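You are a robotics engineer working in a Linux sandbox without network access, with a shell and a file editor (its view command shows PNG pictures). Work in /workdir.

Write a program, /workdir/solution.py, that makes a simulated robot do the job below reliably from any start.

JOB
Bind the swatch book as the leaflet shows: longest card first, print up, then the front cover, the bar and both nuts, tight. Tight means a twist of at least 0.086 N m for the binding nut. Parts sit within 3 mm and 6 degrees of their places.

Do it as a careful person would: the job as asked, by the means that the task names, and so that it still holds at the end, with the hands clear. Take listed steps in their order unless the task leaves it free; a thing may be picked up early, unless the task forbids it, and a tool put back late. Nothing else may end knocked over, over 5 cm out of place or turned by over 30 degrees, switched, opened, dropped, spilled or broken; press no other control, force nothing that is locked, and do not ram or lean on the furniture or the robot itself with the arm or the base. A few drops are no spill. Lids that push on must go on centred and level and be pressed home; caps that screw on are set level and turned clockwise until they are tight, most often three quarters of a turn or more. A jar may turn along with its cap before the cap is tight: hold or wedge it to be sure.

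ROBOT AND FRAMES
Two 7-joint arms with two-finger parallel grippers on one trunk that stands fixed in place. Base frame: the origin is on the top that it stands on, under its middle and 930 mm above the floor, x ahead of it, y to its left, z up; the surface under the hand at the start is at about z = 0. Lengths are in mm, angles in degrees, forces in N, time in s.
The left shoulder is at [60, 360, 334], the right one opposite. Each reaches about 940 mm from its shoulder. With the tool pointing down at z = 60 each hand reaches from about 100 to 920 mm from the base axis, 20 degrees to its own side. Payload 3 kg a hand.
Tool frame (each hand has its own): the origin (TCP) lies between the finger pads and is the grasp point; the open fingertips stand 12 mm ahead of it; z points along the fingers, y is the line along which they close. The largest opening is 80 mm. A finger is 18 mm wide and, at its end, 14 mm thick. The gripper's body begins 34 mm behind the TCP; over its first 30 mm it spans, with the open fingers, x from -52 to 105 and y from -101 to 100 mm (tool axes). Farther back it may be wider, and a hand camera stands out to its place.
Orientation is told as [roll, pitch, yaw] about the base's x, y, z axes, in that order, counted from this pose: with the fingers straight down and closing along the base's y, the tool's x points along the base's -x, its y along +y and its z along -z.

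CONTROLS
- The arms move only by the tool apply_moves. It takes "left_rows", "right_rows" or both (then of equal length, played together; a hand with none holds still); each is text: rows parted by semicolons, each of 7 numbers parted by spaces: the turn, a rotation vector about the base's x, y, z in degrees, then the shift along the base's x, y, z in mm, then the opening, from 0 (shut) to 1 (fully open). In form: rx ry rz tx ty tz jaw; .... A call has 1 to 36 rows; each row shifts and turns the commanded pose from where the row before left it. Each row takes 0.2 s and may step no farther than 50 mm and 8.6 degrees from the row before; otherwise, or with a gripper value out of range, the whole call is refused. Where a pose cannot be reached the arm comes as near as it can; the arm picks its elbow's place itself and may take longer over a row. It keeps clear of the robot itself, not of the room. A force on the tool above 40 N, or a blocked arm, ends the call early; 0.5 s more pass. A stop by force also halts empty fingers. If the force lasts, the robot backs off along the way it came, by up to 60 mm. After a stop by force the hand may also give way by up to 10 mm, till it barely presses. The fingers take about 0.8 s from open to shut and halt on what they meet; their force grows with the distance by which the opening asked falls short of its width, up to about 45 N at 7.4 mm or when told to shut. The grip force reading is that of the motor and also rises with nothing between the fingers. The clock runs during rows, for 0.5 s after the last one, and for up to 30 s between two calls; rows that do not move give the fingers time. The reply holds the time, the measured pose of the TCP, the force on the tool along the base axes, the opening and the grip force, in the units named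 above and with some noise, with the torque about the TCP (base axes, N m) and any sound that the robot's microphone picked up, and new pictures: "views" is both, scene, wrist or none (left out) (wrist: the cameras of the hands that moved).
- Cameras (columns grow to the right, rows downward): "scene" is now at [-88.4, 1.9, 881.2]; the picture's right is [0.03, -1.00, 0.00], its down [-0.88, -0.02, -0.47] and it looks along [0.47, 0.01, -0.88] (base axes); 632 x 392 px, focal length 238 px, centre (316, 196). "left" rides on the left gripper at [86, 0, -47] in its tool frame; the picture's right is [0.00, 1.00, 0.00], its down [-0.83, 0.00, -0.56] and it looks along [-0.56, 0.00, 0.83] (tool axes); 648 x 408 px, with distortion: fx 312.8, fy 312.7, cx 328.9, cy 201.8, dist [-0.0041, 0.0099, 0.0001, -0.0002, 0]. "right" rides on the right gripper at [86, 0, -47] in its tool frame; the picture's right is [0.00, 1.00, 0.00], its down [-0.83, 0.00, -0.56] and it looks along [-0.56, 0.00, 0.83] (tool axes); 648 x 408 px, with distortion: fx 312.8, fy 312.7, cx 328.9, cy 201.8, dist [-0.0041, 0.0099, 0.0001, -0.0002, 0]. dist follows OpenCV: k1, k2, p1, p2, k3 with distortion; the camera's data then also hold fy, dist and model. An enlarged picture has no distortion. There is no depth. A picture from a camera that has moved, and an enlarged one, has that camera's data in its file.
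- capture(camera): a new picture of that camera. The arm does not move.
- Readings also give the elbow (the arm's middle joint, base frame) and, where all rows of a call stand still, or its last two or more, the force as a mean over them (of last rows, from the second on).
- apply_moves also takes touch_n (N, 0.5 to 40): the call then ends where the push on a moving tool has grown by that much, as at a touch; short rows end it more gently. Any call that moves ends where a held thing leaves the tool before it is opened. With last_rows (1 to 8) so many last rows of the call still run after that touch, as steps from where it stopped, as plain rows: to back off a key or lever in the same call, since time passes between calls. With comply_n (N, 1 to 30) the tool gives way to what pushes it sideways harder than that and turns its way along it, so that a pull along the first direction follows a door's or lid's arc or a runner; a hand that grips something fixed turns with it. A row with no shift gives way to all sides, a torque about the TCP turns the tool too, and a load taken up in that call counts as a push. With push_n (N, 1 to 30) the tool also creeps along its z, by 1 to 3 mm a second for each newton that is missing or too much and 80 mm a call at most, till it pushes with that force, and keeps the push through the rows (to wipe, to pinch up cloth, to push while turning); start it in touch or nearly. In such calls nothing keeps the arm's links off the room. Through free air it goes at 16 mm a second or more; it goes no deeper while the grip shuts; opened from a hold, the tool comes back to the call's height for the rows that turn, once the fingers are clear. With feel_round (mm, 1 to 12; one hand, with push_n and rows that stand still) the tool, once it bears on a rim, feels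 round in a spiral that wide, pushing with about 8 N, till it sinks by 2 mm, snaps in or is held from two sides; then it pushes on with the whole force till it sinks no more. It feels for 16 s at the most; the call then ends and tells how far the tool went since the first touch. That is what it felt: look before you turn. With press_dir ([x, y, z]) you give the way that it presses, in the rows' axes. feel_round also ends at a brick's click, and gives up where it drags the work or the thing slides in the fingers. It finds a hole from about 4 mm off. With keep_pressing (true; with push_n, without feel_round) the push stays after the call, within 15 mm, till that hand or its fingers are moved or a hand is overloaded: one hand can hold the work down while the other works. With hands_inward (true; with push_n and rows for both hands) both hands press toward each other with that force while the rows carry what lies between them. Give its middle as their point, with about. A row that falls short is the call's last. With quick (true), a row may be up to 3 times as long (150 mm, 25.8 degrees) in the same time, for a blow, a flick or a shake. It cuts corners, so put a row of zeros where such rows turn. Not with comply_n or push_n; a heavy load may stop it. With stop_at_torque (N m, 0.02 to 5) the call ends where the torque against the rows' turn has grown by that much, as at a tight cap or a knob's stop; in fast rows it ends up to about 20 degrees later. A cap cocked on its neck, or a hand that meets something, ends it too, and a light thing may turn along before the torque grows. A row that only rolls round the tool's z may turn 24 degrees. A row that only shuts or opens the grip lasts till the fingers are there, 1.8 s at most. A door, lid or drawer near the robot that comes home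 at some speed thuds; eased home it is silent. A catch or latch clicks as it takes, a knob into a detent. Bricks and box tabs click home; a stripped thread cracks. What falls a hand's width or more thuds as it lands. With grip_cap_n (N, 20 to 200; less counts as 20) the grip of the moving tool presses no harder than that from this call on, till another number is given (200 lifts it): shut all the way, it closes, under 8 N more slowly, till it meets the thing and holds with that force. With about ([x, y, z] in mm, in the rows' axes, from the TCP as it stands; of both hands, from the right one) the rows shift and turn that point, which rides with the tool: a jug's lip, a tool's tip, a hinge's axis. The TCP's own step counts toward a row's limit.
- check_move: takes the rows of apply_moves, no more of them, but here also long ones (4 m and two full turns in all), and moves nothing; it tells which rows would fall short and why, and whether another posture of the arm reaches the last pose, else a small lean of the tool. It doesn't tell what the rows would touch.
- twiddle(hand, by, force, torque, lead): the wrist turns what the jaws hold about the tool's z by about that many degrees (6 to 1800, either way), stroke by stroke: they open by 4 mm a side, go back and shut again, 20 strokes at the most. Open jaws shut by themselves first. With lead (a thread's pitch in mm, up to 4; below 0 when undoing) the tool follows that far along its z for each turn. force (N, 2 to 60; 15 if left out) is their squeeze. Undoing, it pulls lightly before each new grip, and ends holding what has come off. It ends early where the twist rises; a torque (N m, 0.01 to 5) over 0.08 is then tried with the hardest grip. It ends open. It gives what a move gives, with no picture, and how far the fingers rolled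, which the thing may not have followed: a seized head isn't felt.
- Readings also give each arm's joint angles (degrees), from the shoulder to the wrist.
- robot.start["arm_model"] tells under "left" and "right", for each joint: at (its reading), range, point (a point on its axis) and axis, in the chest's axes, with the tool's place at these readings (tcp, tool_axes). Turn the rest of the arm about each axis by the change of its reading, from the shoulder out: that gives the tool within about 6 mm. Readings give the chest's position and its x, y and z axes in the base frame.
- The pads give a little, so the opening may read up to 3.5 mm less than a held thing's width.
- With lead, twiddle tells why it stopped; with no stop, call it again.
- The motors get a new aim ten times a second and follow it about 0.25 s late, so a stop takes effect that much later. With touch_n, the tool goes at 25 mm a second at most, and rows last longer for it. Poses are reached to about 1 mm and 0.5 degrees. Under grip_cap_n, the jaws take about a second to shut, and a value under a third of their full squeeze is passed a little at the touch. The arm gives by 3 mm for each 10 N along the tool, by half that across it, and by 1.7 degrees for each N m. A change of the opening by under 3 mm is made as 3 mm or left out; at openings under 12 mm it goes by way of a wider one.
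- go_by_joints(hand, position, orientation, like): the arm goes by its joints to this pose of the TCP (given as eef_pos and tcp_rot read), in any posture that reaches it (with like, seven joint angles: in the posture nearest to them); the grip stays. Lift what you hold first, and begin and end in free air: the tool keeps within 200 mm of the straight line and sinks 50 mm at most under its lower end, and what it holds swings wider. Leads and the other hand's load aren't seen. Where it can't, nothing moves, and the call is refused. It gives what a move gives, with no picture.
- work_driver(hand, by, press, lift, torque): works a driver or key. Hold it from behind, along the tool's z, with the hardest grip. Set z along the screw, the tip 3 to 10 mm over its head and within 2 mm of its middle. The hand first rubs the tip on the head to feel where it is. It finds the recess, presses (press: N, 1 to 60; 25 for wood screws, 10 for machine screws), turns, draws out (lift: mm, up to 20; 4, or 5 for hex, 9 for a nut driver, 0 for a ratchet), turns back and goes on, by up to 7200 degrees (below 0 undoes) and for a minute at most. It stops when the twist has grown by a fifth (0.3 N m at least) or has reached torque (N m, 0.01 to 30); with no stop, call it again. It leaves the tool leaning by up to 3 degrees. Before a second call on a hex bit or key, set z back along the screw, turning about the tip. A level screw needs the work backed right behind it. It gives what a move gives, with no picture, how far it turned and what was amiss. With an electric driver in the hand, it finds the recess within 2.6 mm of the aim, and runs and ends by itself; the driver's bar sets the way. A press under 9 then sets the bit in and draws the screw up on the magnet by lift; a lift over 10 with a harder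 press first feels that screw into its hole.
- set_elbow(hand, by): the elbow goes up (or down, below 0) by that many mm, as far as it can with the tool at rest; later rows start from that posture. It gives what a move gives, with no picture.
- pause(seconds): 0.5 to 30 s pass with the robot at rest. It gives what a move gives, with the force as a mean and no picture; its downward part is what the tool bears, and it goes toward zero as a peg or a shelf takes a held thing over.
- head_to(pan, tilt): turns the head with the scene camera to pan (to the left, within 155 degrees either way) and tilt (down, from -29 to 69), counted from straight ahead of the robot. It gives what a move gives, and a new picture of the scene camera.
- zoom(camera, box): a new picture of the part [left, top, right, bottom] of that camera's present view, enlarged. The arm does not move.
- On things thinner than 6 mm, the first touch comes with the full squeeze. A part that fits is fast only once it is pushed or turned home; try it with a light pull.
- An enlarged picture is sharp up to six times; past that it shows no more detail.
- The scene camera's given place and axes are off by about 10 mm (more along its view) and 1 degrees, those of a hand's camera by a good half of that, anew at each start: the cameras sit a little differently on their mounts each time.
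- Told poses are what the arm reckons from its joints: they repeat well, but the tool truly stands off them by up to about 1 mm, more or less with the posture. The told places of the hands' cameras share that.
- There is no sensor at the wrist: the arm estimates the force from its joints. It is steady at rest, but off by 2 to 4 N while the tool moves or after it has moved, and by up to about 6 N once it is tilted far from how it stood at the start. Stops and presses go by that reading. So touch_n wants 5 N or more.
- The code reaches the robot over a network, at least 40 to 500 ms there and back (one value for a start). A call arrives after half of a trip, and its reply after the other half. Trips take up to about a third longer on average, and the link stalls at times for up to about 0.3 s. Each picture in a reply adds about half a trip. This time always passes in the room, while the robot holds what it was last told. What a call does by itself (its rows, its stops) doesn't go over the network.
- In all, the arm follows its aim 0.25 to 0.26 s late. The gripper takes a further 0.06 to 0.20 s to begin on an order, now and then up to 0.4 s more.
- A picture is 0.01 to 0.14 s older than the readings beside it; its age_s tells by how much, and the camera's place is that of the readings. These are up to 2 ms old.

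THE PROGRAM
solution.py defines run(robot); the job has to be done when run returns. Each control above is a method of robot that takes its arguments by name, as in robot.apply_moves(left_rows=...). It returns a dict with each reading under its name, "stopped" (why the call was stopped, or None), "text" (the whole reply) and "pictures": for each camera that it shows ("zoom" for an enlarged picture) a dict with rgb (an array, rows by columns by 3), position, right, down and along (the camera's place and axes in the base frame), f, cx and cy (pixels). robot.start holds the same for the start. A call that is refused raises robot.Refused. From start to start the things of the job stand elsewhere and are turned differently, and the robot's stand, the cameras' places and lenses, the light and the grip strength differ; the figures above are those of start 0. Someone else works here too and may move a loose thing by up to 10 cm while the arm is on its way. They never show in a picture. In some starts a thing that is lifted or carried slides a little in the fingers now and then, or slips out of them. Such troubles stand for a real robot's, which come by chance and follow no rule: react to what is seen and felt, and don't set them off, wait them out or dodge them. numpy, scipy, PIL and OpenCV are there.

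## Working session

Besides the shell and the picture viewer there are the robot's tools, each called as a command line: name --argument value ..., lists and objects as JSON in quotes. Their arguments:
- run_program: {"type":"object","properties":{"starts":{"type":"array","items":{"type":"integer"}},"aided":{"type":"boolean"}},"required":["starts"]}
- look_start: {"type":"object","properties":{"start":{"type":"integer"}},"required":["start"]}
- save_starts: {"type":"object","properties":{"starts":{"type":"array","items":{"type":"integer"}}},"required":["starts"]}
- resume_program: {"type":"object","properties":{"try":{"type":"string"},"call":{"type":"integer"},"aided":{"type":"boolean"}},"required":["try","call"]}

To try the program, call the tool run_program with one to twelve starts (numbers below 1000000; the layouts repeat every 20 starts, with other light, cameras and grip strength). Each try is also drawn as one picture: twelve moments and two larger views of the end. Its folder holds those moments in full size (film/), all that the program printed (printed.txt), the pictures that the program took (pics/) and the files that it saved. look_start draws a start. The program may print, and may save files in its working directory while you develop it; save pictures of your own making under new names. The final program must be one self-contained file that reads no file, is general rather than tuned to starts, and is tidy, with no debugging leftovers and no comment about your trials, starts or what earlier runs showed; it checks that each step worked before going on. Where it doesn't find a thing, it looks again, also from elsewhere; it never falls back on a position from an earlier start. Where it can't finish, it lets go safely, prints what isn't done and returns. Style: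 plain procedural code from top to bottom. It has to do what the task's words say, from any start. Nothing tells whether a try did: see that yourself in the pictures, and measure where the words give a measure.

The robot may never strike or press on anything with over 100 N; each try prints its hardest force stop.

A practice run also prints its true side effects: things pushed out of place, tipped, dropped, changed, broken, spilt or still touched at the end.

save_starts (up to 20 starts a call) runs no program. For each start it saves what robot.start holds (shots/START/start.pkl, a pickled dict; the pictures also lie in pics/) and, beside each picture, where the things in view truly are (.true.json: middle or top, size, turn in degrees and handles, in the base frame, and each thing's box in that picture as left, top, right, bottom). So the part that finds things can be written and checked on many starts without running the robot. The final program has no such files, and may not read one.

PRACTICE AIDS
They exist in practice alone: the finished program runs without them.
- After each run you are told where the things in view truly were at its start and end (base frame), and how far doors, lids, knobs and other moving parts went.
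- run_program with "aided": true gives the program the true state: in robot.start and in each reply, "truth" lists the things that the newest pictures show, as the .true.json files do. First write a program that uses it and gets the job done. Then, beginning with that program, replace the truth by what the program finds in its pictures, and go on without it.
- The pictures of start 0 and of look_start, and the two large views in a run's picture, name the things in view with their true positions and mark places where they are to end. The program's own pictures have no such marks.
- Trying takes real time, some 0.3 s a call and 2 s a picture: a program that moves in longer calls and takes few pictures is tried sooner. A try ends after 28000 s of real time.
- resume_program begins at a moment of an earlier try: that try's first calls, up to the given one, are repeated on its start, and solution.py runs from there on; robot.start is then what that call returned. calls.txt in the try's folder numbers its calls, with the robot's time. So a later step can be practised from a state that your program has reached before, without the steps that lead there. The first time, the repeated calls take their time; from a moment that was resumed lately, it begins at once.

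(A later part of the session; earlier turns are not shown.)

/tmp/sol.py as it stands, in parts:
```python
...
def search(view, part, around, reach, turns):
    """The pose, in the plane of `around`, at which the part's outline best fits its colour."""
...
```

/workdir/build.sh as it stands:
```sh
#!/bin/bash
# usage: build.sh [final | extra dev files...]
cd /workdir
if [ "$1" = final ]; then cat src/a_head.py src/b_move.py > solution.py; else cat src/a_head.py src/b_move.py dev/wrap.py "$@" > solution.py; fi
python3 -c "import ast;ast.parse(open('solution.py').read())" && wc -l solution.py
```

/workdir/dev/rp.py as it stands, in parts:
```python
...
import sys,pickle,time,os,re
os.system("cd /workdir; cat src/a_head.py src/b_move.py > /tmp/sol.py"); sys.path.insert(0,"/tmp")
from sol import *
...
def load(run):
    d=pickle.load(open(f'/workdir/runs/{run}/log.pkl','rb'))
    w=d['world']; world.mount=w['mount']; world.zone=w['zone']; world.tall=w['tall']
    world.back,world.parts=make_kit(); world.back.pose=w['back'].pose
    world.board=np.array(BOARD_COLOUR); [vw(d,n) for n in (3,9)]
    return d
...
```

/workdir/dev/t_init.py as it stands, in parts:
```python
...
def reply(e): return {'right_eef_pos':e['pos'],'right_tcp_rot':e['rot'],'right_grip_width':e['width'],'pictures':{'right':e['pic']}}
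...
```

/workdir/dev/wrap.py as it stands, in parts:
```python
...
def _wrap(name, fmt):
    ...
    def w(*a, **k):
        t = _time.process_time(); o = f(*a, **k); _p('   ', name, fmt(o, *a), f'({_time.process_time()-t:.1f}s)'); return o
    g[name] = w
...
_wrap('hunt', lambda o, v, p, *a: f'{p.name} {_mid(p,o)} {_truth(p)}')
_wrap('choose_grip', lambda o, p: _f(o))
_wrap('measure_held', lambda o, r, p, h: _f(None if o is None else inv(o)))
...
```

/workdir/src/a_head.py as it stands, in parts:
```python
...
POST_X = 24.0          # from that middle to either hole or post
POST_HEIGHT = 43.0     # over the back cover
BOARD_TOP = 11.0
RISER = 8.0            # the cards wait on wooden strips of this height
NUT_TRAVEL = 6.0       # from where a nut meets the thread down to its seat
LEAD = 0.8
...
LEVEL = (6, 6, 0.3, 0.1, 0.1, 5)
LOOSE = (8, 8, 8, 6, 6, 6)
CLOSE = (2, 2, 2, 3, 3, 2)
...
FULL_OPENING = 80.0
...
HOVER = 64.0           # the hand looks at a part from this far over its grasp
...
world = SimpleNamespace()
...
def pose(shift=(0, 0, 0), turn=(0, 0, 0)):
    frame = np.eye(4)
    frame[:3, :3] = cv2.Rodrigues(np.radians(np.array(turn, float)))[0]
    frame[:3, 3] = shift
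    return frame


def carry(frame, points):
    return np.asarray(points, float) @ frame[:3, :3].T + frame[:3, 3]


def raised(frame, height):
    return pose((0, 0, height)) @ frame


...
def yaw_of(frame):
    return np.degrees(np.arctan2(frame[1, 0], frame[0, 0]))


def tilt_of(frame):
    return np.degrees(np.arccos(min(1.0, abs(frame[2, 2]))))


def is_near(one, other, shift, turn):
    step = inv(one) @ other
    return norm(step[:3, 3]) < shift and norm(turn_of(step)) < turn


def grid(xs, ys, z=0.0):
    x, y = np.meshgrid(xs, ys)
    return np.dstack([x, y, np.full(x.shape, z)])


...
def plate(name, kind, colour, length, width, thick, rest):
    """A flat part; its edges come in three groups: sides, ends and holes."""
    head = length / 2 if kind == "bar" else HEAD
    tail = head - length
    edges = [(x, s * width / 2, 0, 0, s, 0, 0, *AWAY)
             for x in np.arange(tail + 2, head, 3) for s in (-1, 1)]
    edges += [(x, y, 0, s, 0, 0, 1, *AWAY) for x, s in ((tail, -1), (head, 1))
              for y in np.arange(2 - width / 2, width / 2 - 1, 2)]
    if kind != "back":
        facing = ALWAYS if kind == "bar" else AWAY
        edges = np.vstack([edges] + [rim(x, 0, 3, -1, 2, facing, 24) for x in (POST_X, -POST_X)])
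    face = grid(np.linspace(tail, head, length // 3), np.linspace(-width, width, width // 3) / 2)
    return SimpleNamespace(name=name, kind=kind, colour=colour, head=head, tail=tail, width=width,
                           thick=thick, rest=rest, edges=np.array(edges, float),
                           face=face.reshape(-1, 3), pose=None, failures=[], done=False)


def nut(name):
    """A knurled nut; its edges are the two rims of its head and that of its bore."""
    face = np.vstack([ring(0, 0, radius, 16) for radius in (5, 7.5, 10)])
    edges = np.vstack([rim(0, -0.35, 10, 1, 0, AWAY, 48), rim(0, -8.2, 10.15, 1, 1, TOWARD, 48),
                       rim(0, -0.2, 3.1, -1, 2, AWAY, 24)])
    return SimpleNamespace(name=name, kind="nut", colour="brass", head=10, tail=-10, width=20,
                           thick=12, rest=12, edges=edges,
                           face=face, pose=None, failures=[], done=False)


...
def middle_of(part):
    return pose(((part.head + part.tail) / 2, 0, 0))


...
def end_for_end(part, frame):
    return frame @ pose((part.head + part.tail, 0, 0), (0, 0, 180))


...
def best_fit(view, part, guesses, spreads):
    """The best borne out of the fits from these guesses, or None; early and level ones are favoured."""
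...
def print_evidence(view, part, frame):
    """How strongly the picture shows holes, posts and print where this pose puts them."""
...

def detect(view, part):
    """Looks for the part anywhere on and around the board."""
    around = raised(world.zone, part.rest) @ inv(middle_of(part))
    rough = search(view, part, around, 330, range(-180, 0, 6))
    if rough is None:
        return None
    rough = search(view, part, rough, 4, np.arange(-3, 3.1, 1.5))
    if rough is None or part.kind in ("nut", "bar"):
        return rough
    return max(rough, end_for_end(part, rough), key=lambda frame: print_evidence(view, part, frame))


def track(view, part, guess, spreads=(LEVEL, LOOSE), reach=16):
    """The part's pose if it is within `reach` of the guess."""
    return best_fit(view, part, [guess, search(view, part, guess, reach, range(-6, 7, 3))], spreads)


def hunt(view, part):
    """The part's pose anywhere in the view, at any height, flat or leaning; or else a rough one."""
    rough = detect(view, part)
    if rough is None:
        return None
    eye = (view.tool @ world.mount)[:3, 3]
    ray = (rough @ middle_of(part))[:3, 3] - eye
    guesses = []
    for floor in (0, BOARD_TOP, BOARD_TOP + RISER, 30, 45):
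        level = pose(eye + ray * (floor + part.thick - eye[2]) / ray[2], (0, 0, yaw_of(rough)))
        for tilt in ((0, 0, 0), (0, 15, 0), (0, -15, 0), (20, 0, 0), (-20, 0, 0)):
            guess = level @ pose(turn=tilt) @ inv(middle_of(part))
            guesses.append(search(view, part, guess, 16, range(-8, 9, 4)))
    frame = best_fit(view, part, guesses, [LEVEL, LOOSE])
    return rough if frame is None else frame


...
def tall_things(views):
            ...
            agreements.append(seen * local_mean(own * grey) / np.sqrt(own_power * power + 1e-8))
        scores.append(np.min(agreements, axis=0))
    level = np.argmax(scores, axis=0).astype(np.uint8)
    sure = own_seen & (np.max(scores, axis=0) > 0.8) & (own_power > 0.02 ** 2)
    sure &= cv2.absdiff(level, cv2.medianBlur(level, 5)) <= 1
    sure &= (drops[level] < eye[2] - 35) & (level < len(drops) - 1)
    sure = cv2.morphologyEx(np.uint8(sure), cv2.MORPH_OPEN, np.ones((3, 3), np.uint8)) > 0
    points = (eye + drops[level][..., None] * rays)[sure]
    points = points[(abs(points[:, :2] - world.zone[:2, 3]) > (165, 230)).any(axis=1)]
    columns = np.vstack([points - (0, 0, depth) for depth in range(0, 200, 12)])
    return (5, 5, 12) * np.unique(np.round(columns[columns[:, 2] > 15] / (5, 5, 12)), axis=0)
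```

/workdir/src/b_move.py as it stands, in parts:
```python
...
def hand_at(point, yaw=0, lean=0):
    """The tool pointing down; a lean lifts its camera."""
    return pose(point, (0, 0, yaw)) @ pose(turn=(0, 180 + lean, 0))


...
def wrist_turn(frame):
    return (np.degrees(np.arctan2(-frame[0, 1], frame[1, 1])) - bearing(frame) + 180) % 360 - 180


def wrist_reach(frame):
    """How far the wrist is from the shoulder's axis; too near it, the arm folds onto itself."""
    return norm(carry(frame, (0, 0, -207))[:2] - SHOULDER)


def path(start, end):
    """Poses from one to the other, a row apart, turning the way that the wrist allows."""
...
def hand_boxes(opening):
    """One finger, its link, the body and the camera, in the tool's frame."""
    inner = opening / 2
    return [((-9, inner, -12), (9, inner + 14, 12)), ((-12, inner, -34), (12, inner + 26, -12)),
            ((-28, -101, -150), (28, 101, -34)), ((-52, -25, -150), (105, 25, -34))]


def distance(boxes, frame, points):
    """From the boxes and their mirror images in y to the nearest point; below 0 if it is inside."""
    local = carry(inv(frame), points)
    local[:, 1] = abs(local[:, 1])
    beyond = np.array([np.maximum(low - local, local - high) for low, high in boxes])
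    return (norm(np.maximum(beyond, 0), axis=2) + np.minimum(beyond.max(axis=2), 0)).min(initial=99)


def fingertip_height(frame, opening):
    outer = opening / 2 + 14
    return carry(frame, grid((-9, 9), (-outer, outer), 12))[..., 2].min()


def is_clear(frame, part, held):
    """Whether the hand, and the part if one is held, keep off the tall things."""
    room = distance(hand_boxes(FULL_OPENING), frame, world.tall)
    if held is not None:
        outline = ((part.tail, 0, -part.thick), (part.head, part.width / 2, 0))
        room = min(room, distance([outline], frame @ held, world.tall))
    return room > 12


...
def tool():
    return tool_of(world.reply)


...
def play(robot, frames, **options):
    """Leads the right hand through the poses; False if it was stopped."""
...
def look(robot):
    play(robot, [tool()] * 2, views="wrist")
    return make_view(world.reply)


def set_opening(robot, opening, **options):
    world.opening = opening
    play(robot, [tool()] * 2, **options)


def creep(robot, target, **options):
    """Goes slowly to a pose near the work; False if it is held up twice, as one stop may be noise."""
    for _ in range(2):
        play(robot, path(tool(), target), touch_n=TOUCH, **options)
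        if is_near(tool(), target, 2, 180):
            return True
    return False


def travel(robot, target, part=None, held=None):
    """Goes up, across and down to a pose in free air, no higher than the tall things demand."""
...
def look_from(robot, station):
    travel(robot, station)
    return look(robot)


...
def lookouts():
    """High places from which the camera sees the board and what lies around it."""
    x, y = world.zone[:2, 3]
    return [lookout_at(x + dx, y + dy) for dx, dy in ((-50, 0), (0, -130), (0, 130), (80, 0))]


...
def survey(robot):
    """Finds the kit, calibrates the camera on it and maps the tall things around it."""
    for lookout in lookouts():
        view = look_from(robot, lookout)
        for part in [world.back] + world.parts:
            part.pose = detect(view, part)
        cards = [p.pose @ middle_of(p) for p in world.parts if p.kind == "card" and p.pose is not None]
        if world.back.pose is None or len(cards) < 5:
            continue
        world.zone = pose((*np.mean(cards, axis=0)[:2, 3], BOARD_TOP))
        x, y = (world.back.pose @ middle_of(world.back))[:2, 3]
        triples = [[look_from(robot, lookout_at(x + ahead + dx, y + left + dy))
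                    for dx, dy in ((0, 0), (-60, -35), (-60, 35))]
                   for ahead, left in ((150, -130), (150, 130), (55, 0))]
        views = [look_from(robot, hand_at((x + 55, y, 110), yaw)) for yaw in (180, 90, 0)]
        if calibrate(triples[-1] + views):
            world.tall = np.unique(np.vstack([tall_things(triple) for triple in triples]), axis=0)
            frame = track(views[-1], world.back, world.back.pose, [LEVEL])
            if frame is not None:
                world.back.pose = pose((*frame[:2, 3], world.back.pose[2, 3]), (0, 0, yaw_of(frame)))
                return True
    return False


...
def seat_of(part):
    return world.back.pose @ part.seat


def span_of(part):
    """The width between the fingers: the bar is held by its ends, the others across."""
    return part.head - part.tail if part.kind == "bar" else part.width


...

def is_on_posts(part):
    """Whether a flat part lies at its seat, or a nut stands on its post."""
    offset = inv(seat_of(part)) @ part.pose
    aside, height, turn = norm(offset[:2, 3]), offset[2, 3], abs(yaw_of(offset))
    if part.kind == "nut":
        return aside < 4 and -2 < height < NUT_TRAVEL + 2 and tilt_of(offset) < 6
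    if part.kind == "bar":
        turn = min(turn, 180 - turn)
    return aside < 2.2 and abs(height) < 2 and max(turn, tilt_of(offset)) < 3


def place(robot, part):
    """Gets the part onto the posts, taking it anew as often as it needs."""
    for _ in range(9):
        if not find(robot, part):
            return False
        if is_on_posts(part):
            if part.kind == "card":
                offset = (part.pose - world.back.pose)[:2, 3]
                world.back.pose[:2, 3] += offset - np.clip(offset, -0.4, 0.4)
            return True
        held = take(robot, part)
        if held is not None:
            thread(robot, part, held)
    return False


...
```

View /tmp/m.png

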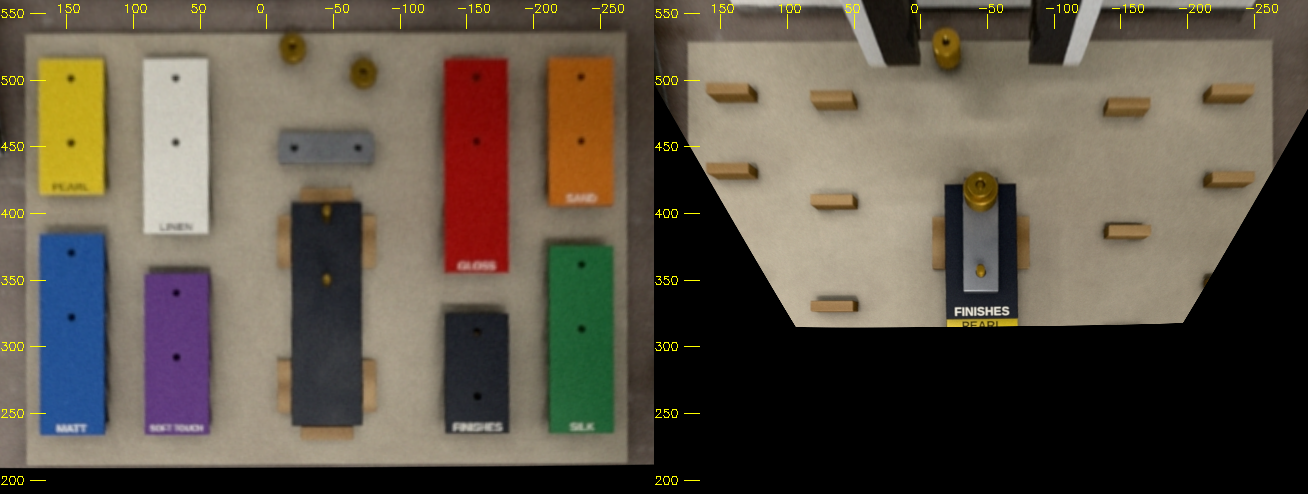

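```bash
cd /workdir && cat > dev/stats.py <<'EOF'
"""per part: grips / measure_held calls / touch stops / feel_round, and odd events"""
import sys,re,glob
for f in sorted(sum([glob.glob(f'/workdir/runs/{a}*/trace.txt') for a in sys.argv[1:]],[])):
    out=[];g=m=s=fr=0;odd=[]
    for l in open(f):
        g+="grip_cap_n': 20}" in l; m+='measure_held' in l; s+='changed by as much' in l; fr+='feel_round' in l
        if 'left the tool' in l: odd.append('SLIP@'+l.split()[0])
        elif 'stopped' in l and not re.search('changed by as much|it sank',l): odd.append(l.split()[0]+' '+l[l.index('stopped'):][:70].strip())
        if 'hunt ' in l: odd.append('hunt')
        k=re.search(r'place =+ (\w+) .*?(True|False)',l)
        if k: out.append(f"{k[1][:3]} {g}/{m}/{s}"+(f'/f{fr}' if fr else '')+('' if k[2]=='True' else '!')); g=m=s=fr=0
        if 'tighten ===' in l:
            if 'False' in l or s: out.append(f'tight s{s}'+('!' if 'False' in l else ''))
            g=m=s=fr=0
    print(f.split('/')[-2],' '.join(out),'|',' '.join(odd[:8]))
EOF
python3 dev/stats.py 015 016 019
```

```text
015_start41 red 1/3/1 blu 1/3/0 gre 1/3/1 whi 1/3/0 pur 1/3/0 ora 1/3/1 yel 1/7/1 fro 1/3/0 bar 1/3/0 out 1/2/0 inn 1/2/1 | 
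015_start42 red 1/3/0 blu 1/3/0 gre 1/3/0 whi 1/3/0 pur 1/3/2 ora 1/3/2/f1 yel 1/7/0 fro 1/3/0 bar 1/3/1 out 1/2/0 inn 1/2/0 | 
015_start43 red 1/3/1 blu 1/3/0 gre 1/3/0 whi 6/6/1! | 
015_start44 red 1/3/0 blu 1/3/1 gre 1/3/0 whi 1/3/0 pur 1/3/1 ora 1/3/0 yel 1/7/0 fro 1/3/1 bar 1/3/3 out 1/2/1 inn 1/2/2/f1 | hunt
016_start45 red 1/3/1 blu 1/3/1 gre 1/3/0 whi 1/7/0 pur 1/3/0 ora 1/3/1 yel 1/7/4 fro 1/3/1 bar 1/3/3/f1 out 1/2/0 inn 1/5/2 | hunt
016_start46 red 1/3/0 blu 1/3/0 gre 1/3/0 whi 1/3/0 pur 1/3/0 ora 1/3/1 yel 1/3/1 fro 1/3/0 bar 1/3/1 out 1/2/0 inn 1/2/1 | hunt
016_start47 red 1/3/2/f1 blu 1/3/0 gre 1/3/2/f1 whi 1/3/0 pur 1/3/0 ora 1/3/0 yel 1/6/2/f1 fro 1/3/0 bar 1/3/0 out 1/2/0 inn 1/2/0 | 
016_start48 red 1/3/0 blu 1/3/0 gre 1/3/0 whi 1/3/0 pur 1/3/0 ora 1/7/2 yel 1/7/10 fro 1/3/1 bar 1/3/1 out 1/2/1 inn 1/3/2/f1 | 
016_start49 red 1/3/0 blu 1/3/0 gre 1/3/0 whi 1/3/1 pur 1/3/0 ora 1/4/0 yel 1/3/0 fro 1/3/1 bar 1/3/0 out 1/2/0 inn 1/2/2/f1 | 
016_start50 red 1/3/1 blu 1/7/0 gre 2/4/0 whi 1/3/1 pur 1/3/1 ora 1/3/1 yel 1/3/1 fro 1/3/0 bar 1/3/0 out 1/2/0 inn 1/2/0 | SLIP@#60
016_start51 red 1/3/0 blu 1/3/0 gre 1/3/0 whi 1/3/1 pur 1/3/0 ora 1/3/0 yel 1/9/0 fro 1/3/1 bar 1/3/2/f1 out 1/2/0 inn 1/2/0 | 
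016_start52 red 1/3/1 blu 1/3/0 gre 1/3/0 whi 1/3/0 pur 1/3/0 ora 1/3/0 yel 1/7/4/f1 fro 1/3/0! | 
019_start56 red 1/3/0 blu 1/3/2/f1 gre 1/3/0 whi 2/4/0 pur 1/3/2/f1 ora 1/3/0 yel 6/49/8/f1 fro 1/3/1 bar 2/4/3/f1 out 5/13/1! | hunt hunt hunt hunt hunt hunt
019_start61 red 1/3/2/f1 blu 1/3/0 gre 1/1/16! | hunt
019_start71 red 1/3/1 blu 1/3/0 gre 1/3/1 whi 1/3/1 pur 1/3/0 ora 2/4/2/f1 yel 1/1/16! | hunt hunt
019_start72 red 2/4/1 blu 1/3/0 gre 1/3/2/f1 whi 1/3/1 pur 1/3/1 ora 1/3/1 yel 1/4/0 fro 1/3/1 bar 2/4/1 out 1/2/0 inn 2/3/1 | hunt hunt hunt hunt
019_start75 red 1/3/0 blu 1/1/15! | hunt hunt hunt hunt #90 stopped in row 2 (right hand): the force on the tool passed its limit
019_start78 red 1/1/0! | hunt hunt hunt hunt hunt hunt hunt
```

```bash
cd /workdir && grep -n -B4 -A3 'passed its limit' runs/019_start75/trace.txt | cut -c1-250; python3 - <<'EOF'
import pickle
d=pickle.load(open('/workdir/runs/019_start75/log.pkl','rb'))
for n in (88,89,90,91):
    name,k,r=d['log'][n-1]
    print(n,r['right_eef_pos'],r['right_tcp_rot'],r['right_joint angles'],r['right_elbow'],r['stopped'])
EOF
```

```text
140-#88 176.2 apply_m 6  [230.0, -31.9, 88.0] [-0.2, 19.5, 179.8] F [-0.5, 0.1, 1.1] w 60.3  
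141-#89 177.2 apply_m 1 {'views': 'wrist'} [229.9, -32.0, 87.9] [-0.1, 19.4, 179.9] F [-0.7, 0.1, 1.7] w 60.3  
142-    track blue card [296.  -32.9  13.8] [-0.   0.2  0.1] T[297.0, -33.0, 13.0] -90.0 0 (0.0s)
143-    choose_grip [-104.    0.   10.] [  0.  20. 180.] (0.1s)
144:#90 181.2 apply_m 2 {'touch_n': 8.0} [228.4, -32.7, 27.1] [0.3, 19.9, 180.0] F [-0.9, 0.7, 0.3] w 60.3 stopped in row 2 (right hand): the force on the tool passed its limit at 40 N (the readings are from after the 
145-#91 182.4 apply_m 1 {'touch_n': 8.0} [228.4, -32.9, 27.1] [0.3, 19.9, 180.0] F [-1.4, 1.1, 0.8] w 60.3 stopped in row 1 (right hand): the force on the tool changed by as much as was asked; the commanded pose now l 
146-#92 183.3 apply_m 1 {'views': 'wrist'} [228.4, -32.9, 27.2] [0.2, 19.9, 179.9] F [-1.3, 0.9, 0.0] w 60.3  
147-    track blue card [296.1 -32.9  13.7] [-0.   0.2 -0.2] T[297.0, -33.0, 13.0] -90.0 0 (0.0s)
88 [230.0, -31.9, 88.0] [-0.2, 19.5, 179.8] [-29.7, -23.3, 111.3, 164.2, 26.3, 5.1, -122.2] [-34.0, -218.1, 611.9] None
89 [229.9, -32.0, 87.9] [-0.1, 19.4, 179.9] [-29.8, -23.2, 111.3, 164.2, 26.3, 5.2, -122.4] [-34.1, -217.9, 613.1] None
90 [228.4, -32.7, 27.1] [0.3, 19.9, 180.0] [-59.7, -28.9, 141.7, 160.9, 24.1, -6.1, -118.1] [-2.0, -153.1, 579.1] stopped in row 2 (right hand): the force on the tool passed its limit at 40 N (the readings are from after the stop); the commanded pose is now the measured one
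91 [228.4, -32.9, 27.1] [0.3, 19.9, 180.0] [-59.7, -28.9, 141.7, 161.0, 23.9, -6.1, -117.9] [-1.2, -153.0, 579.1] stopped in row 1 (right hand): the force on the tool changed by as much as was asked; the commanded pose now lies on the row's line, as far along as the tool got
```

```bash
cd /workdir && for f in runs/016*/trace.txt runs/019*/trace.txt; do awk '/choose_grip/{g=$0} /grip_cap_n.: 20}/{last=g} /place ====/{sub(/\(.*/,"",last); gsub(/ +/," ",last); print $3, last}' $f; done | sed -E 's/-0\./0./g' | sort | uniq -c | sort -k2,2 -k1,1rn | head -50; cat dev/maps.py | head -30
```

```text
      2 bar  choose_grip [0. 0. 6.2] [ 0. 10. 90.] 
      2 bar  choose_grip [0. 0. 6.] [ 0. 10. 90.] 
      1 bar  choose_grip [0. 0. 5.5] [ 0. 0. 90.] 
      1 bar  choose_grip [0. 0. 5.9] [ 0. 10. 90.] 
      1 bar  choose_grip [0. 0. 6.1] [ 0. 10. 90.] 
      1 bar  choose_grip [0. 0. 6.3] [ 0. 10. 90.] 
      1 bar  choose_grip [0. 0. 6.4] [ 0. 10. 90.] 
     13 blue  choose_grip [10. 0. 4.] [ 0. 0. 0.] 
      7 front  choose_grip [10. 0. 4.] [ 0. 0. 0.] 
      2 front  choose_grip [10. 0. 4.] [ 0. 20. 0.] 
      1 front  choose_grip [10. 0. 4.1] [ 0. 20. 0.] 
      8 green  choose_grip [10. 0. 4.] [ 0. 0. 0.] 
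      4 green  choose_grip [10. 0. 4.] [ 0. 20. 0.] 
      4 inner  choose_grip [0. 0. 2.5] [ 0. 0. -30.] 
      3 inner  choose_grip [0. 0. 2.5] [ 0. 0. 0.] 
      1 inner  choose_grip [0. 0. 2.5] [ 0. 0. 30.] 
      9 orange  choose_grip [10. 0. 4.] [ 0. 0. 0.] 
      1 orange  choose_grip [0. 0. 4.] [ 0. 0. 0.] 
      1 orange  choose_grip [0. 0. 6.6] [ 0. 0. 0.] 
      4 outer  choose_grip [0. 0. 2.5] [ 0. 0. 0.] 
      3 outer  choose_grip [0. 0. 2.5] [ 0. 0. -30.] 
      1 outer  choose_grip [0. 0. 2.5] [ 0. 0. 30.] 
      1 outer  choose_grip [0. 0. 4.7] [ 0. 0. 0.] 
     11 purple  choose_grip [10. 0. 4.] [ 0. 0. 0.] 
     12 red  choose_grip [10. 0. 4.] [ 0. 0. 0.] 
      1 red  choose_grip [-68.4 0. 4. ] [ 0. 0. 180.] 
      1 red  choose_grip [10. 0. 10.] [ 0. 0. 0.] 
     11 white  choose_grip [10. 0. 4.] [ 0. 0. 0.] 
      2 yellow  choose_grip [-51. 0. 5.] [ 0. 20. 180.] 
      1 yellow  choose_grip [-51. 0. 4.5] [ 0. 20. 180.] 
      1 yellow  choose_grip [-51. 0. 4.6] [ 0. 20. 180.] 
      1 yellow  choose_grip [-51. 0. 4.7] [ 0. 20. 180.] 
      1 yellow  choose_grip [-51. 0. 4.8] [ 0. 20. 180.] 
      1 yellow  choose_grip [-51. 0. 4.9] [ 0. 20. 180.] 
      1 yellow  choose_grip [-51. 0. 5.2] [ 0. 20. 180.] 
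      1 yellow  choose_grip [-54. 0. 4.5] [ 0. 20. 180.] 
      1 yellow  choose_grip [-54. 0. 4.6] [ 0. 20. 180.] 
      1 yellow  choose_grip [-54. 0. 4.9] [ 0. 20. 180.] 
import sys; sys.path.insert(0,'dev')
from rp import *
maps=[]
for run in sys.argv[1:]:
    d=pickle.load(open(f'/workdir/runs/{run}/log.pkl','rb')); w=d['world']; T=w['tall']
    top={}
    for x,y,z in T: top[x,y]=max(z,top.get((x,y),0))
    P=np.array([(x,y,z) for (x,y),z in top.items()])
    x0,y0=(w['back'].pose@middle_of(w['back']))[:2,3]
    m=np.full((420,640,3),255,np.uint8)
    f=lambda x,y:(int(320-(y-y0)*0.6),int(400-(x-x0+175)*0.6))
    for x,y,z in P: cv2.circle(m,f(x,y),2,tuple(int(c) for c in cv2.applyColorMap(np.uint8([[min(255,z*1.5)]]),cv2.COLORMAP_JET)[0,0]),-1)
    cv2.polylines(m,[np.array([f(x+x0-325,y+y0-5) for x,y in ((751,316),(658,764),(359,702),(452,254))])],True,(0,0,0))
    for p in w['parts']:
        if p.pose is not None: cv2.polylines(m,[np.array([f(*carry(p.pose,(x,y,0))[:2]) for x,y in ((p.head,p.width/2),(p.head,-p.width/2),(p.tail,-p.width/2),(p.tail,p.width/2))])],True,(0,130,130))
    cv2.putText(m,run,(3,18),0,.6,(0,0,0),1); maps.append(m); print(run,len(T))
sheet(maps,2)
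```

```bash
cd /workdir && cp -r src /tmp/src_019 && python3 - <<'EOF'
import re
a=open('src/a_head.py').read(); b=open('src/b_move.py').read()
def sub(s,old,new):
    assert s.count(old)==1,(s.count(old),old); return s.replace(old,new)
a=sub(a,"RISER = 8.0            # the cards wait on wooden strips of this height\n",
"RISER = 8.0            # each card waits on two wooden strips of this height\nNEST = 10.0            # the width of the blocks around the back cover\n")
a=sub(a,'''face=face.reshape(-1, 3), pose=None, failures=[], done=False)''','''face=face.reshape(-1, 3), pose=None, home=None, failures=[], done=False)''')
a=sub(a,'''face=face, pose=None, failures=[], done=False)''','''face=face, pose=None, home=None, failures=[], done=False)''')
a=sub(a,'''def detect(view, part):''','''def right_way_round(view, part, frame):
    """The pose or its end-for-end twin, whichever the picture bears out."""
    if frame is None or part.kind in ("nut", "bar"):
        return frame
    return max(frame, end_for_end(part, frame), key=lambda way: print_evidence(view, part, way))


def detect(view, part):''')
a=sub(a,'''    rough = search(view, part, rough, 4, np.arange(-3, 3.1, 1.5))
    if rough is None or part.kind in ("nut", "bar"):
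        return rough
    return max(rough, end_for_end(part, rough), key=lambda frame: print_evidence(view, part, frame))
''','''    return right_way_round(view, part, search(view, part, rough, 4, np.arange(-3, 3.1, 1.5)))
''')
a=sub(a,"    return rough if frame is None else frame\n","    return rough if frame is None else right_way_round(view, part, frame)\n")

b=sub(b,'''        if is_near(tool(), target, 2, 180):
            return True
    return False
''','''        if is_near(tool(), target, 2, 180):
            return True
        if "left the tool" in (world.reply["stopped"] or ""):
            break
    return False
''')
b=sub(b,'''                world.back.pose = pose((*frame[:2, 3], world.back.pose[2, 3]), (0, 0, yaw_of(frame)))
                return True
''','''                world.back.pose = level_at(frame, world.back.pose[2, 3])
                for part in world.parts:
                    if part.kind == "card" and part.pose is not None:
                        part.home = part.pose @ middle_of(part)
                return True
''')
a=sub(a,'''def tilt_of(frame):''','''def level_at(frame, height):
    return pose((*frame[:2, 3], height), (0, 0, yaw_of(frame)))


def tilt_of(frame):''')
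i=b.index('def span_of(part):'); j=b.index('def is_on_posts(part):')
new='''def length_of(part):
    return part.head - part.tail


def span_of(part):
    """The width between the fingers: the bar is held by its ends, the others across."""
    return length_of(part) if part.kind == "bar" else part.width


def opening_for(part):
    return min(FULL_OPENING, span_of(part) + 12)


def is_held(part):
    return -4 < world.reply["right_grip_width"] - span_of(part) < 2


def grips(part):
    """The ways to hold the part, the best first, as poses of the tool in the part's frame."""
    if part.kind == "nut":
        return [hand_at((0, 0, 2.5), yaw) for yaw in (0, -30, 30, -60, 60, 90, 120, 150)]
    if part.kind == "bar":
        return [hand_at((0, 0, 5.5), yaw, lean) for yaw in (90, -90) for lean in (0, 10, 20)]
    places = [10, 0, *np.linspace(part.tail + 8, part.head - 8, 8)]
    return [hand_at((x, 0, 4), yaw, lean) for x in places for yaw in (0, 180) for lean in (0, 20)]


def is_between_holes(grip):
    """Only then is a part held steadily enough for threading."""
    return abs(grip[0, 3]) < 12


def release_pose(part, grip):
    """Where the part is let go: as low on the posts as the fingers and the thread allow."""
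    seat = seat_of(part)
    if part.kind == "nut":
        return raised(seat, NUT_TRAVEL - 1)
    stack_top = seat[2, 3] - part.thick
    return raised(seat, max(0, stack_top + 1 - fingertip_height(seat @ grip, span_of(part))))


def rest_for(part):
    """Where the part can be laid down; for a card, free strips with room for the best grip."""
    rests = [card.home @ inv(middle_of(part)) for card in world.parts
             if part.kind == "card" and card.home is not None and (card.done or card is part)
             and length_of(card) < 1.4 * length_of(part)]
    return min(rests, default=part.pose, key=lambda rest: (
        not is_clear(rest @ grips(part)[0]), is_near(rest, part.pose, 20, 20), norm(rest - part.pose)))


def low_things(part):
    """Points on top of what else lies on the board: the nest, the other parts and the strips."""
    back = world.back
    nest = grid(np.arange(back.tail - NEST, back.head + NEST, 3),
                np.linspace(-1, 1, 20) * (back.width / 2 + NEST))
    points = [carry(back.pose, nest)]
    for other in world.parts:
        if other is not part and other.pose is not None:
            points.append(carry(other.pose, other.face))
        if other.home is not None:
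            xs = np.add.outer((-0.3 * length_of(other), 0.3 * length_of(other)), (-4, 0, 4))
            points.append(carry(other.home, grid(xs, np.arange(-16, 17, 4), -other.thick)))
    return np.vstack([group.reshape(-1, 3) for group in points])


def crowding(frame, opening, low):
    """0 for a pose that leaves the hand enough room and suits the arm; the more, the worse."""
    boxes = hand_boxes(opening)
    posts = carry(world.back.pose, grid((-POST_X, POST_X), [0])[0])
    posts = np.vstack([posts + (0, 0, z) for z in np.linspace(0, POST_HEIGHT, 10)])
    shortfalls = [1 - distance(boxes, frame, world.tall) / 16,
                  1 - distance(boxes[1:], frame, low) / 3,
                  1.6 - distance(boxes, frame, posts) / 3,
                  8 - wrist_reach(frame) / 40,
                  abs(wrist_turn(frame)) / 5 - 30]
    return 4 * np.maximum(shortfalls, 0).sum()


def lift_needed(part, frame, low):
    """How much higher than this pose the fingertips must stay to keep off what lies under them."""
    opening = opening_for(part)
    x, y, z = carry(inv(frame), low).T
    under = (abs(x) < 11) & (abs(y) > span_of(part) / 2 - 3) & (abs(y) < opening / 2 + 16)
    floor = BOARD_TOP if part.pose[2, 3] - part.thick > BOARD_TOP / 2 else 0
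    return max(0, floor + 0.5 - fingertip_height(frame, opening), 12.5 - z[under].min(initial=99))


def choose_grip(part, frame):
    """The best grip for the part at this pose and at its next one, and what speaks against it."""
    low, rest, opening = low_things(part), rest_for(part), opening_for(part)
    choices = []
    for rank, grip in enumerate(grips(part)):
        lift = lift_needed(part, frame @ grip, low)
        grip = raised(grip, min(lift, 6))
        goal = release_pose(part, grip) if is_between_holes(grip) else rest
        cost = crowding(frame @ grip, opening, low) + crowding(goal @ grip, opening, low)
        cost += sum(is_near(frame @ grip, failed, 12, 20) for failed in part.failures)
        cost += lift / 12 + max(0, lift - 6) + (goal is rest) / 2 + rank / 60
        choices.append((grip, cost))
    return min(choices, key=lambda choice: choice[1])


def find(robot, part):
    """Brings the open hand over the part and measures it from there; False if it is nowhere."""
    world.opening = opening_for(part)
    for lookout in [None] + lookouts():
        if lookout is not None:
            part.pose = detect(look_from(robot, lookout), part)
        for _ in range(3):
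            if part.pose is None:
                break
            hover = raised(part.pose @ choose_grip(part, part.pose)[0], HOVER)
            view = look_from(robot, raised(hover, max(0, BOARD_TOP + 10 + HOVER - hover[2, 3])))
            frame = track(view, part, part.pose)
            part.pose = hunt(view, part) if frame is None else frame
            if frame is not None:
                return True
    return False


def shove(robot, part):
    """Pushes a hemmed-in card lengthwise with shut fingers, to where it can be gripped."""
    low = low_things(part)
    plans = []
    for shift in (*range(-160, 0, 20), *range(20, 161, 20)):
        goal = part.pose @ pose((shift, 0, 0))
        if abs((goal @ middle_of(part) - world.zone)[0, 3]) > BOARD_REACH[0] - 30:
            continue
        cost = choose_grip(part, goal)[1] + abs(shift) / 200
        end = part.tail - 18 if shift > 0 else part.head + 18
        for turn in (0, 90, 180, 270):
            stroke = [level_at(frame @ pose((end, 0, 0)), BOARD_TOP) @ hand_at((0, 0, 13), turn)
                      for frame in (part.pose, goal @ pose((6 * np.sign(shift), 0, 0)))]
            against = sum(crowding(frame, 0, low) - min(0, distance(hand_boxes(0), frame, low))
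                          for frame in stroke)
            against += sum(is_near(stroke[0], failed, 12, 180) for failed in part.failures)
            plans.append((cost + against, stroke))
    if plans:
        start, finish = min(plans, key=lambda plan: plan[0])[1]
        world.opening = 0
        travel(robot, raised(start, HOVER))
        if not (creep(robot, start) and creep(robot, finish)):
            part.failures.append(start)
        part.pose[:2, 3] += (tool() - start)[:2, 3]
        creep(robot, raised(tool(), HOVER))


def take(robot, part, grip):
    """Grips the part; gives its pose in the tool's frame, or None with the hand open."""
    grasp = part.pose @ grip
    over = raised(grasp, tool()[2, 3] - grasp[2, 3])
    if not is_near(tool(), over, 3, 3):
        travel(robot, over)
    arrived = creep(robot, grasp)
    frame = track(look(robot), part, part.pose)
    if frame is not None:
        if not is_near(frame @ grip, grasp, 3, 5):
            part.pose = frame
            return None
        if arrived:
            held = inv(tool()) @ frame
            set_opening(robot, 0, grip_cap_n=20)
            if is_held(part):
                return held
            set_opening(robot, opening_for(part))
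    part.failures.append(grasp)
    return None


# ---------------------------------------------------------------- putting it on the posts

def measure_held(robot, part, held):
    """The part's pose in the tool's frame as the camera sees it now, or None."""
    view = look(robot)
    if not is_held(part):
        return None
    frame = best_fit(view, part, [view.tool @ held], [LEVEL, LOOSE])
    if frame is None or not is_near(frame, view.tool @ held, 1, 1.5):
        slides = [pose((x, 0, z), (0, swing, 0)) for swing in (0, -6, 6, -12, 12, -18, 18)
                  for z in (0, 3, -3, 6) for x in sorted(range(-10, 11, 2), key=abs)]
        frame = best_fit(view, part, [view.tool @ slide @ held for slide in slides], [CLOSE])
        frame = best_fit(view, part, [frame], [CLOSE])
    return None if frame is None else inv(view.tool) @ frame


def over_tips(part, target, gap):
    """The pose above the target at which the part's underside is so far over the posts' tips."""
    return level_at(target, world.back.pose[2, 3] + POST_HEIGHT + part.thick + gap)


def bring(robot, part, held, target):
    """Lifts the part and carries it to above the target; gives what measure_held then does."""
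    above = over_tips(part, target, 10)
    rise = above[2, 3] - (tool() @ held)[2, 3]
    if rise > 5:
        creep(robot, raised(tool(), rise))
    if is_held(part):
        travel(robot, above @ inv(held), part, held)
    return measure_held(robot, part, held)


def lay_down(robot, part, held):
    """Lays the part at a resting place or, if it has fallen, notes where to look. Ends open."""
    rest = rest_for(part)
    if is_held(part):
        seen = bring(robot, part, held, rest)
        held = held if seen is None else seen
    if is_held(part):
        creep(robot, raised(rest, 0.5) @ inv(held))
    part.pose = level_at(tool() @ held, BOARD_TOP + part.rest)
    set_opening(robot, opening_for(part))


def slide_down(robot, part, held, target):
    """Lowers the held part along the posts, feeling its way where it catches."""
    if not creep(robot, target @ inv(held)) and is_held(part):
        play(robot, [tool()] * 5, push_n=5, feel_round=2, press_dir=[0, 0, -1])
    seen = measure_held(robot, part, held)
    if seen is None:
        return False
    frame = tool() @ seen
    return frame[2, 3] < target[2, 3] + 2.5 and tilt_of(frame) < 5


def thread(robot, part, held):
    """Carries the part to the posts and slides it on; if that fails, lays it down. Ends open."""
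    seat = seat_of(part)
    for _ in range(6):
        seen = bring(robot, part, held, seat)
        if seen is None:
            break
        held = seen
        if not is_near(tool() @ held, over_tips(part, seat, 10), 2.5, 2):
            continue
        stages = [over_tips(part, seat, -7), release_pose(part, inv(held))]
        if stages[0][2, 3] < stages[1][2, 3] + 3:
            del stages[0]
        if all(slide_down(robot, part, held, stage) for stage in stages):
            set_opening(robot, opening_for(part))
            part.pose = raised(seat, NUT_TRAVEL if part.kind == "nut" else 0)
            return
        if not is_held(part):
            break
    lay_down(robot, part, held)


'''
b=b[:i]+new+b[j:]
b=sub(b,'''        held = take(robot, part)
        if held is not None:
            thread(robot, part, held)
    return False
''','''        grip, cost = choose_grip(part, part.pose)
        if cost > 2.5 and part.home is not None and not is_near(part.pose @ middle_of(part), part.home, 20, 8):
            shove(robot, part)
            continue
        held = take(robot, part, grip)
        if held is not None and is_between_holes(grip):
            thread(robot, part, held)
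        elif held is not None:
            lay_down(robot, part, held)
    return False
''')
b=sub(b,"def is_clear(frame, part, held):","def is_clear(frame, part=None, held=None):")
a=sub(a,"BOARD_TOP = 11.0\n","BOARD_TOP = 11.0\nBOARD_REACH = (165, 230)  # from the board's middle to just past its edges\n")
a=sub(a,"> (165, 230)).any(axis=1)]","> BOARD_REACH).any(axis=1)]")
open('src/a_head.py','w').write(a); open('src/b_move.py','w').write(b)
EOF
sed -i "s/_wrap('choose_grip', lambda o, p: _f(o))/_wrap('choose_grip', lambda o, p, f: f'{_f(o[0])} cost {o[1]:.2f}' if f is p.pose else '-')\n_wrap('shove', lambda o, r, p: f'SHOVED {p.name} {_mid(p,p.pose)}')\n_wrap('lay_down', lambda o, r, p, h: f'LAID {p.name} {_mid(p,p.pose)}')/" dev/wrap.py
sed -i "s/o = f(\*a, \*\*k); _p('   ', name, fmt(o, \*a), f'({_time.process_time()-t:.1f}s)'); return o/o = f(*a, **k); s = fmt(o, *a)\n        if s != '-': _p('   ', name, s, f'({_time.process_time()-t:.1f}s)')\n        return o/" dev/wrap.py; sed -n 28,45p dev/wrap.py; ./build.sh
cat > dev/t_plan.py <<'EOF'
"""offline: grips chosen through a whole job, on logged maps"""
import sys; sys.path.insert(0,'/workdir/dev')
from rp import *
HOME={'red':(435,-112),'blue':(310,190),'green':(305,-190),'white':(450,112),'purple':(295,112),'orange':(460,-190),'yellow':(465,190),'front':(280,-112)}
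def setup(run):
    d=load(run); x0,y0=(world.back.pose@middle_of(world.back))[:2,3]
    for p in world.parts:
        n=p.name.split()[0]
        if n in HOME:
            p.home=pose((HOME[n][0]+x0-325,HOME[n][1]+y0,22)); p.pose=p.home@inv(middle_of(p))
        elif n=='bar': p.pose=pose((x0+125,y0,19),(0,0,90))
        else: p.pose=pose((x0+180,y0+(28 if n=='outer' else -28),23))
    return x0,y0
def desc(g):
    e=Rotation.from_matrix((g@pose(turn=(0,180,0)))[:3,:3]).as_euler('xyz',degrees=True)
    return f'{g[0,3]:.0f},{g[2,3]:.1f},l{e[1]:.0f},y{e[2]:.0f}'
if __name__=='__main__':
  for run in sys.argv[1:]:
    x0,y0=setup(run); out=[]
    for p in world.parts:
        t=time.time(); g,c=choose_grip(p,p.pose); s=f'{p.name[:3]} {desc(g)} c{c:.2f}'
        if not is_between_holes(g):
            p.pose=rest_for(p); g,c=choose_grip(p,p.pose); s+=f' ->{np.round((p.pose@middle_of(p))[:2,3]-(0,y0))} {desc(g)} c{c:.2f}'
        p.pose=seat_of(p); p.done=True; out.append(s)
    print(run,round(y0),' | '.join(out))
  print(time.time()-t)
EOF
export OMP_NUM_THREADS=1; python3 dev/t_plan.py 018_start18 018_start45 018_start48 018_start52 019_start71 019_start56 019_start61 016_start49
```

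```text
        return call
def _truth(part):
    n = part.name.replace(' card', ' sample card')
    return ' '.join(f"T{t['centre']} {t['yaw']} {t.get('tilt')}" for t in getattr(world, 'truth', []) if t['name'] == n or (part.kind in ('nut', 'bar') and part.kind in t['name']))
def _wrap(name, fmt):
    g = globals(); f = g[name]
    def w(*a, **k):
        t = _time.process_time(); o = f(*a, **k); s = fmt(o, *a)
        if s != '-': _p('   ', name, s, f'({_time.process_time()-t:.1f}s)')
        return o
    g[name] = w
_mid = lambda p, o: _f(None if o is None else o @ middle_of(p))
_wrap('track', lambda o, v, p, *a: f'{p.name} {_mid(p,o)} {_truth(p)}')
_wrap('hunt', lambda o, v, p, *a: f'{p.name} {_mid(p,o)} {_truth(p)}')
_wrap('choose_grip', lambda o, p, f: f'{_f(o[0])} cost {o[1]:.2f}' if f is p.pose else '-')
_wrap('shove', lambda o, r, p: f'SHOVED {p.name} {_mid(p,p.pose)}')
_wrap('lay_down', lambda o, r, p, h: f'LAID {p.name} {_mid(p,p.pose)}')
_wrap('measure_held', lambda o, r, p, h: _f(None if o is None else inv(o)))
1091 solution.py
018_start18 105 red -114,4.0,l-0,y0 c0.63 ->[ 435. -112.] -114,4.0,l-0,y0 c0.63 | blu 10,4.0,l-0,y0 c0.00 | gre 10,4.0,l-0,y0 c0.00 | whi 10,4.0,l-0,y0 c0.00 | pur 10,4.0,l-0,y0 c0.00 | ora 10,4.0,l-0,y0 c0.00 | yel -54,4.0,l20,y180 c2.57 ->[450. 112.] 10,4.0,l-0,y0 c0.00 | fro 10,4.0,l-0,y0 c0.00 | bar 0,5.9,l10,y-90 c0.10 | out 0,2.5,l-0,y0 c0.00 | inn 0,2.5,l-0,y30 c0.03
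018_start45 -45 red -114,4.0,l-0,y0 c0.63 ->[ 435. -112.] -114,4.0,l-0,y0 c0.63 | blu 10,4.0,l-0,y0 c0.00 | gre 10,4.0,l-0,y0 c0.76 | whi 10,4.0,l-0,y0 c0.00 | pur 10,4.0,l-0,y0 c0.00 | ora 10,4.0,l-0,y0 c0.00 | yel -54,4.0,l20,y180 c3.73 ->[450. 112.] 10,4.0,l-0,y0 c0.00 | fro 10,4.0,l20,y0 c0.02 | bar 0,5.9,l10,y-90 c0.10 | out 0,2.5,l-0,y0 c0.00 | inn 0,2.5,l-0,y30 c0.11
018_start48 5 red -114,4.0,l-0,y0 c0.63 ->[ 435. -112.] -114,4.0,l-0,y0 c0.63 | blu 10,4.0,l-0,y0 c0.00 | gre 10,4.0,l20,y0 c0.93 | whi 10,4.0,l-0,y0 c0.00 | pur 10,4.0,l-0,y0 c0.00 | ora 10,4.0,l-0,y0 c0.00 | yel -54,4.0,l20,y180 c3.79 ->[450. 112.] 10,4.0,l-0,y0 c0.00 | fro 10,4.0,l-0,y0 c0.00 | bar 0,5.9,l10,y-90 c0.10 | out 0,2.5,l-0,y-30 c0.40 | inn 0,2.5,l-0,y30 c1.98
018_start52 -95 red -114,4.0,l-0,y0 c0.63 ->[ 435. -112.] -114,4.0,l-0,y0 c0.63 | blu 10,4.0,l-0,y0 c0.00 | gre 10,4.0,l20,y0 c0.92 | whi 10,4.0,l-0,y0 c0.00 | pur 10,4.0,l-0,y0 c0.00 | ora 10,4.0,l-0,y0 c0.00 | yel -54,4.0,l20,y180 c3.79 ->[450. 112.] 10,4.0,l-0,y0 c0.00 | fro 10,4.0,l20,y0 c0.02 | bar 0,5.9,l10,y-90 c0.10 | out 0,2.5,l-0,y0 c0.00 | inn 0,2.5,l-0,y30 c0.03
019_start71 -96 red -114,4.0,l-0,y0 c0.63 ->[ 435. -112.] -114,4.0,l-0,y0 c0.63 | blu 10,4.0,l-0,y0 c0.00 | gre 30,4.0,l20,y0 c2.02 ->[ 435. -112.] 10,4.0,l-0,y0 c0.00 | whi 10,4.0,l-0,y0 c0.00 | pur 10,4.0,l-0,y0 c0.00 | ora 10,4.0,l-0,y0 c0.00 | yel -54,4.0,l20,y180 c3.75 ->[450. 112.] 10,4.0,l-0,y0 c0.00 | fro 10,4.0,l20,y0 c0.02 | bar 0,5.9,l10,y-90 c0.10 | out 0,2.5,l-0,y0 c0.00 | inn 0,2.5,l-0,y30 c0.03
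019_start56 -45 red -114,4.0,l-0,y0 c0.63 ->[ 436. -112.] -114,4.0,l-0,y0 c0.63 | blu 10,4.0,l-0,y0 c0.00 | gre 10,4.0,l20,y0 c0.02 | whi 10,4.0,l-0,y0 c0.00 | pur 10,4.0,l-0,y0 c0.00 | ora -10,4.0,l-0,y0 c3.31 | yel -54,4.0,l20,y180 c3.49 ->[451. 112.] 10,4.0,l-0,y0 c0.00 | fro 10,4.0,l20,y0 c0.02 | bar 0,5.9,l10,y-90 c0.10 | out 0,2.5,l-0,y0 c0.00 | inn 0,2.5,l-0,y30 c1.12
019_start61 -45 red -114,4.0,l-0,y0 c0.63 ->[ 436. -112.] -114,4.0,l-0,y0 c0.63 | blu 10,4.0,l-0,y0 c0.00 | gre 10,4.0,l-0,y0 c0.61 | whi 10,4.0,l-0,y0 c0.00 | pur 10,4.0,l-0,y0 c0.00 | ora 10,4.0,l-0,y0 c0.00 | yel -54,4.0,l20,y180 c3.48 ->[451. 112.] 10,4.0,l-0,y0 c0.00 | fro 10,4.0,l20,y0 c0.02 | bar 0,5.9,l10,y-90 c0.10 | out 0,2.5,l-0,y0 c0.00 | inn 0,2.5,l-0,y30 c0.03
016_start49 56 red -114,4.0,l-0,y0 c0.63 ->[ 386. -112.] -114,4.0,l-0,y0 c0.63 | blu 10,4.0,l-0,y0 c0.00 | gre 10,4.0,l-0,y0 c0.00 | whi 10,4.0,l-0,y0 c0.00 | pur 10,4.0,l-0,y0 c0.00 | ora 10,4.0,l-0,y0 c0.00 | yel 30,4.0,l20,y0 c2.77 ->[401. 112.] 10,4.0,l-0,y0 c0.00 | fro 10,4.0,l-0,y0 c0.00 | bar 0,5.9,l10,y-90 c0.10 | out 0,2.5,l-0,y-30 c0.14 | inn 0,2.5,l-0,y30 c2.93
0.04203057289123535
```

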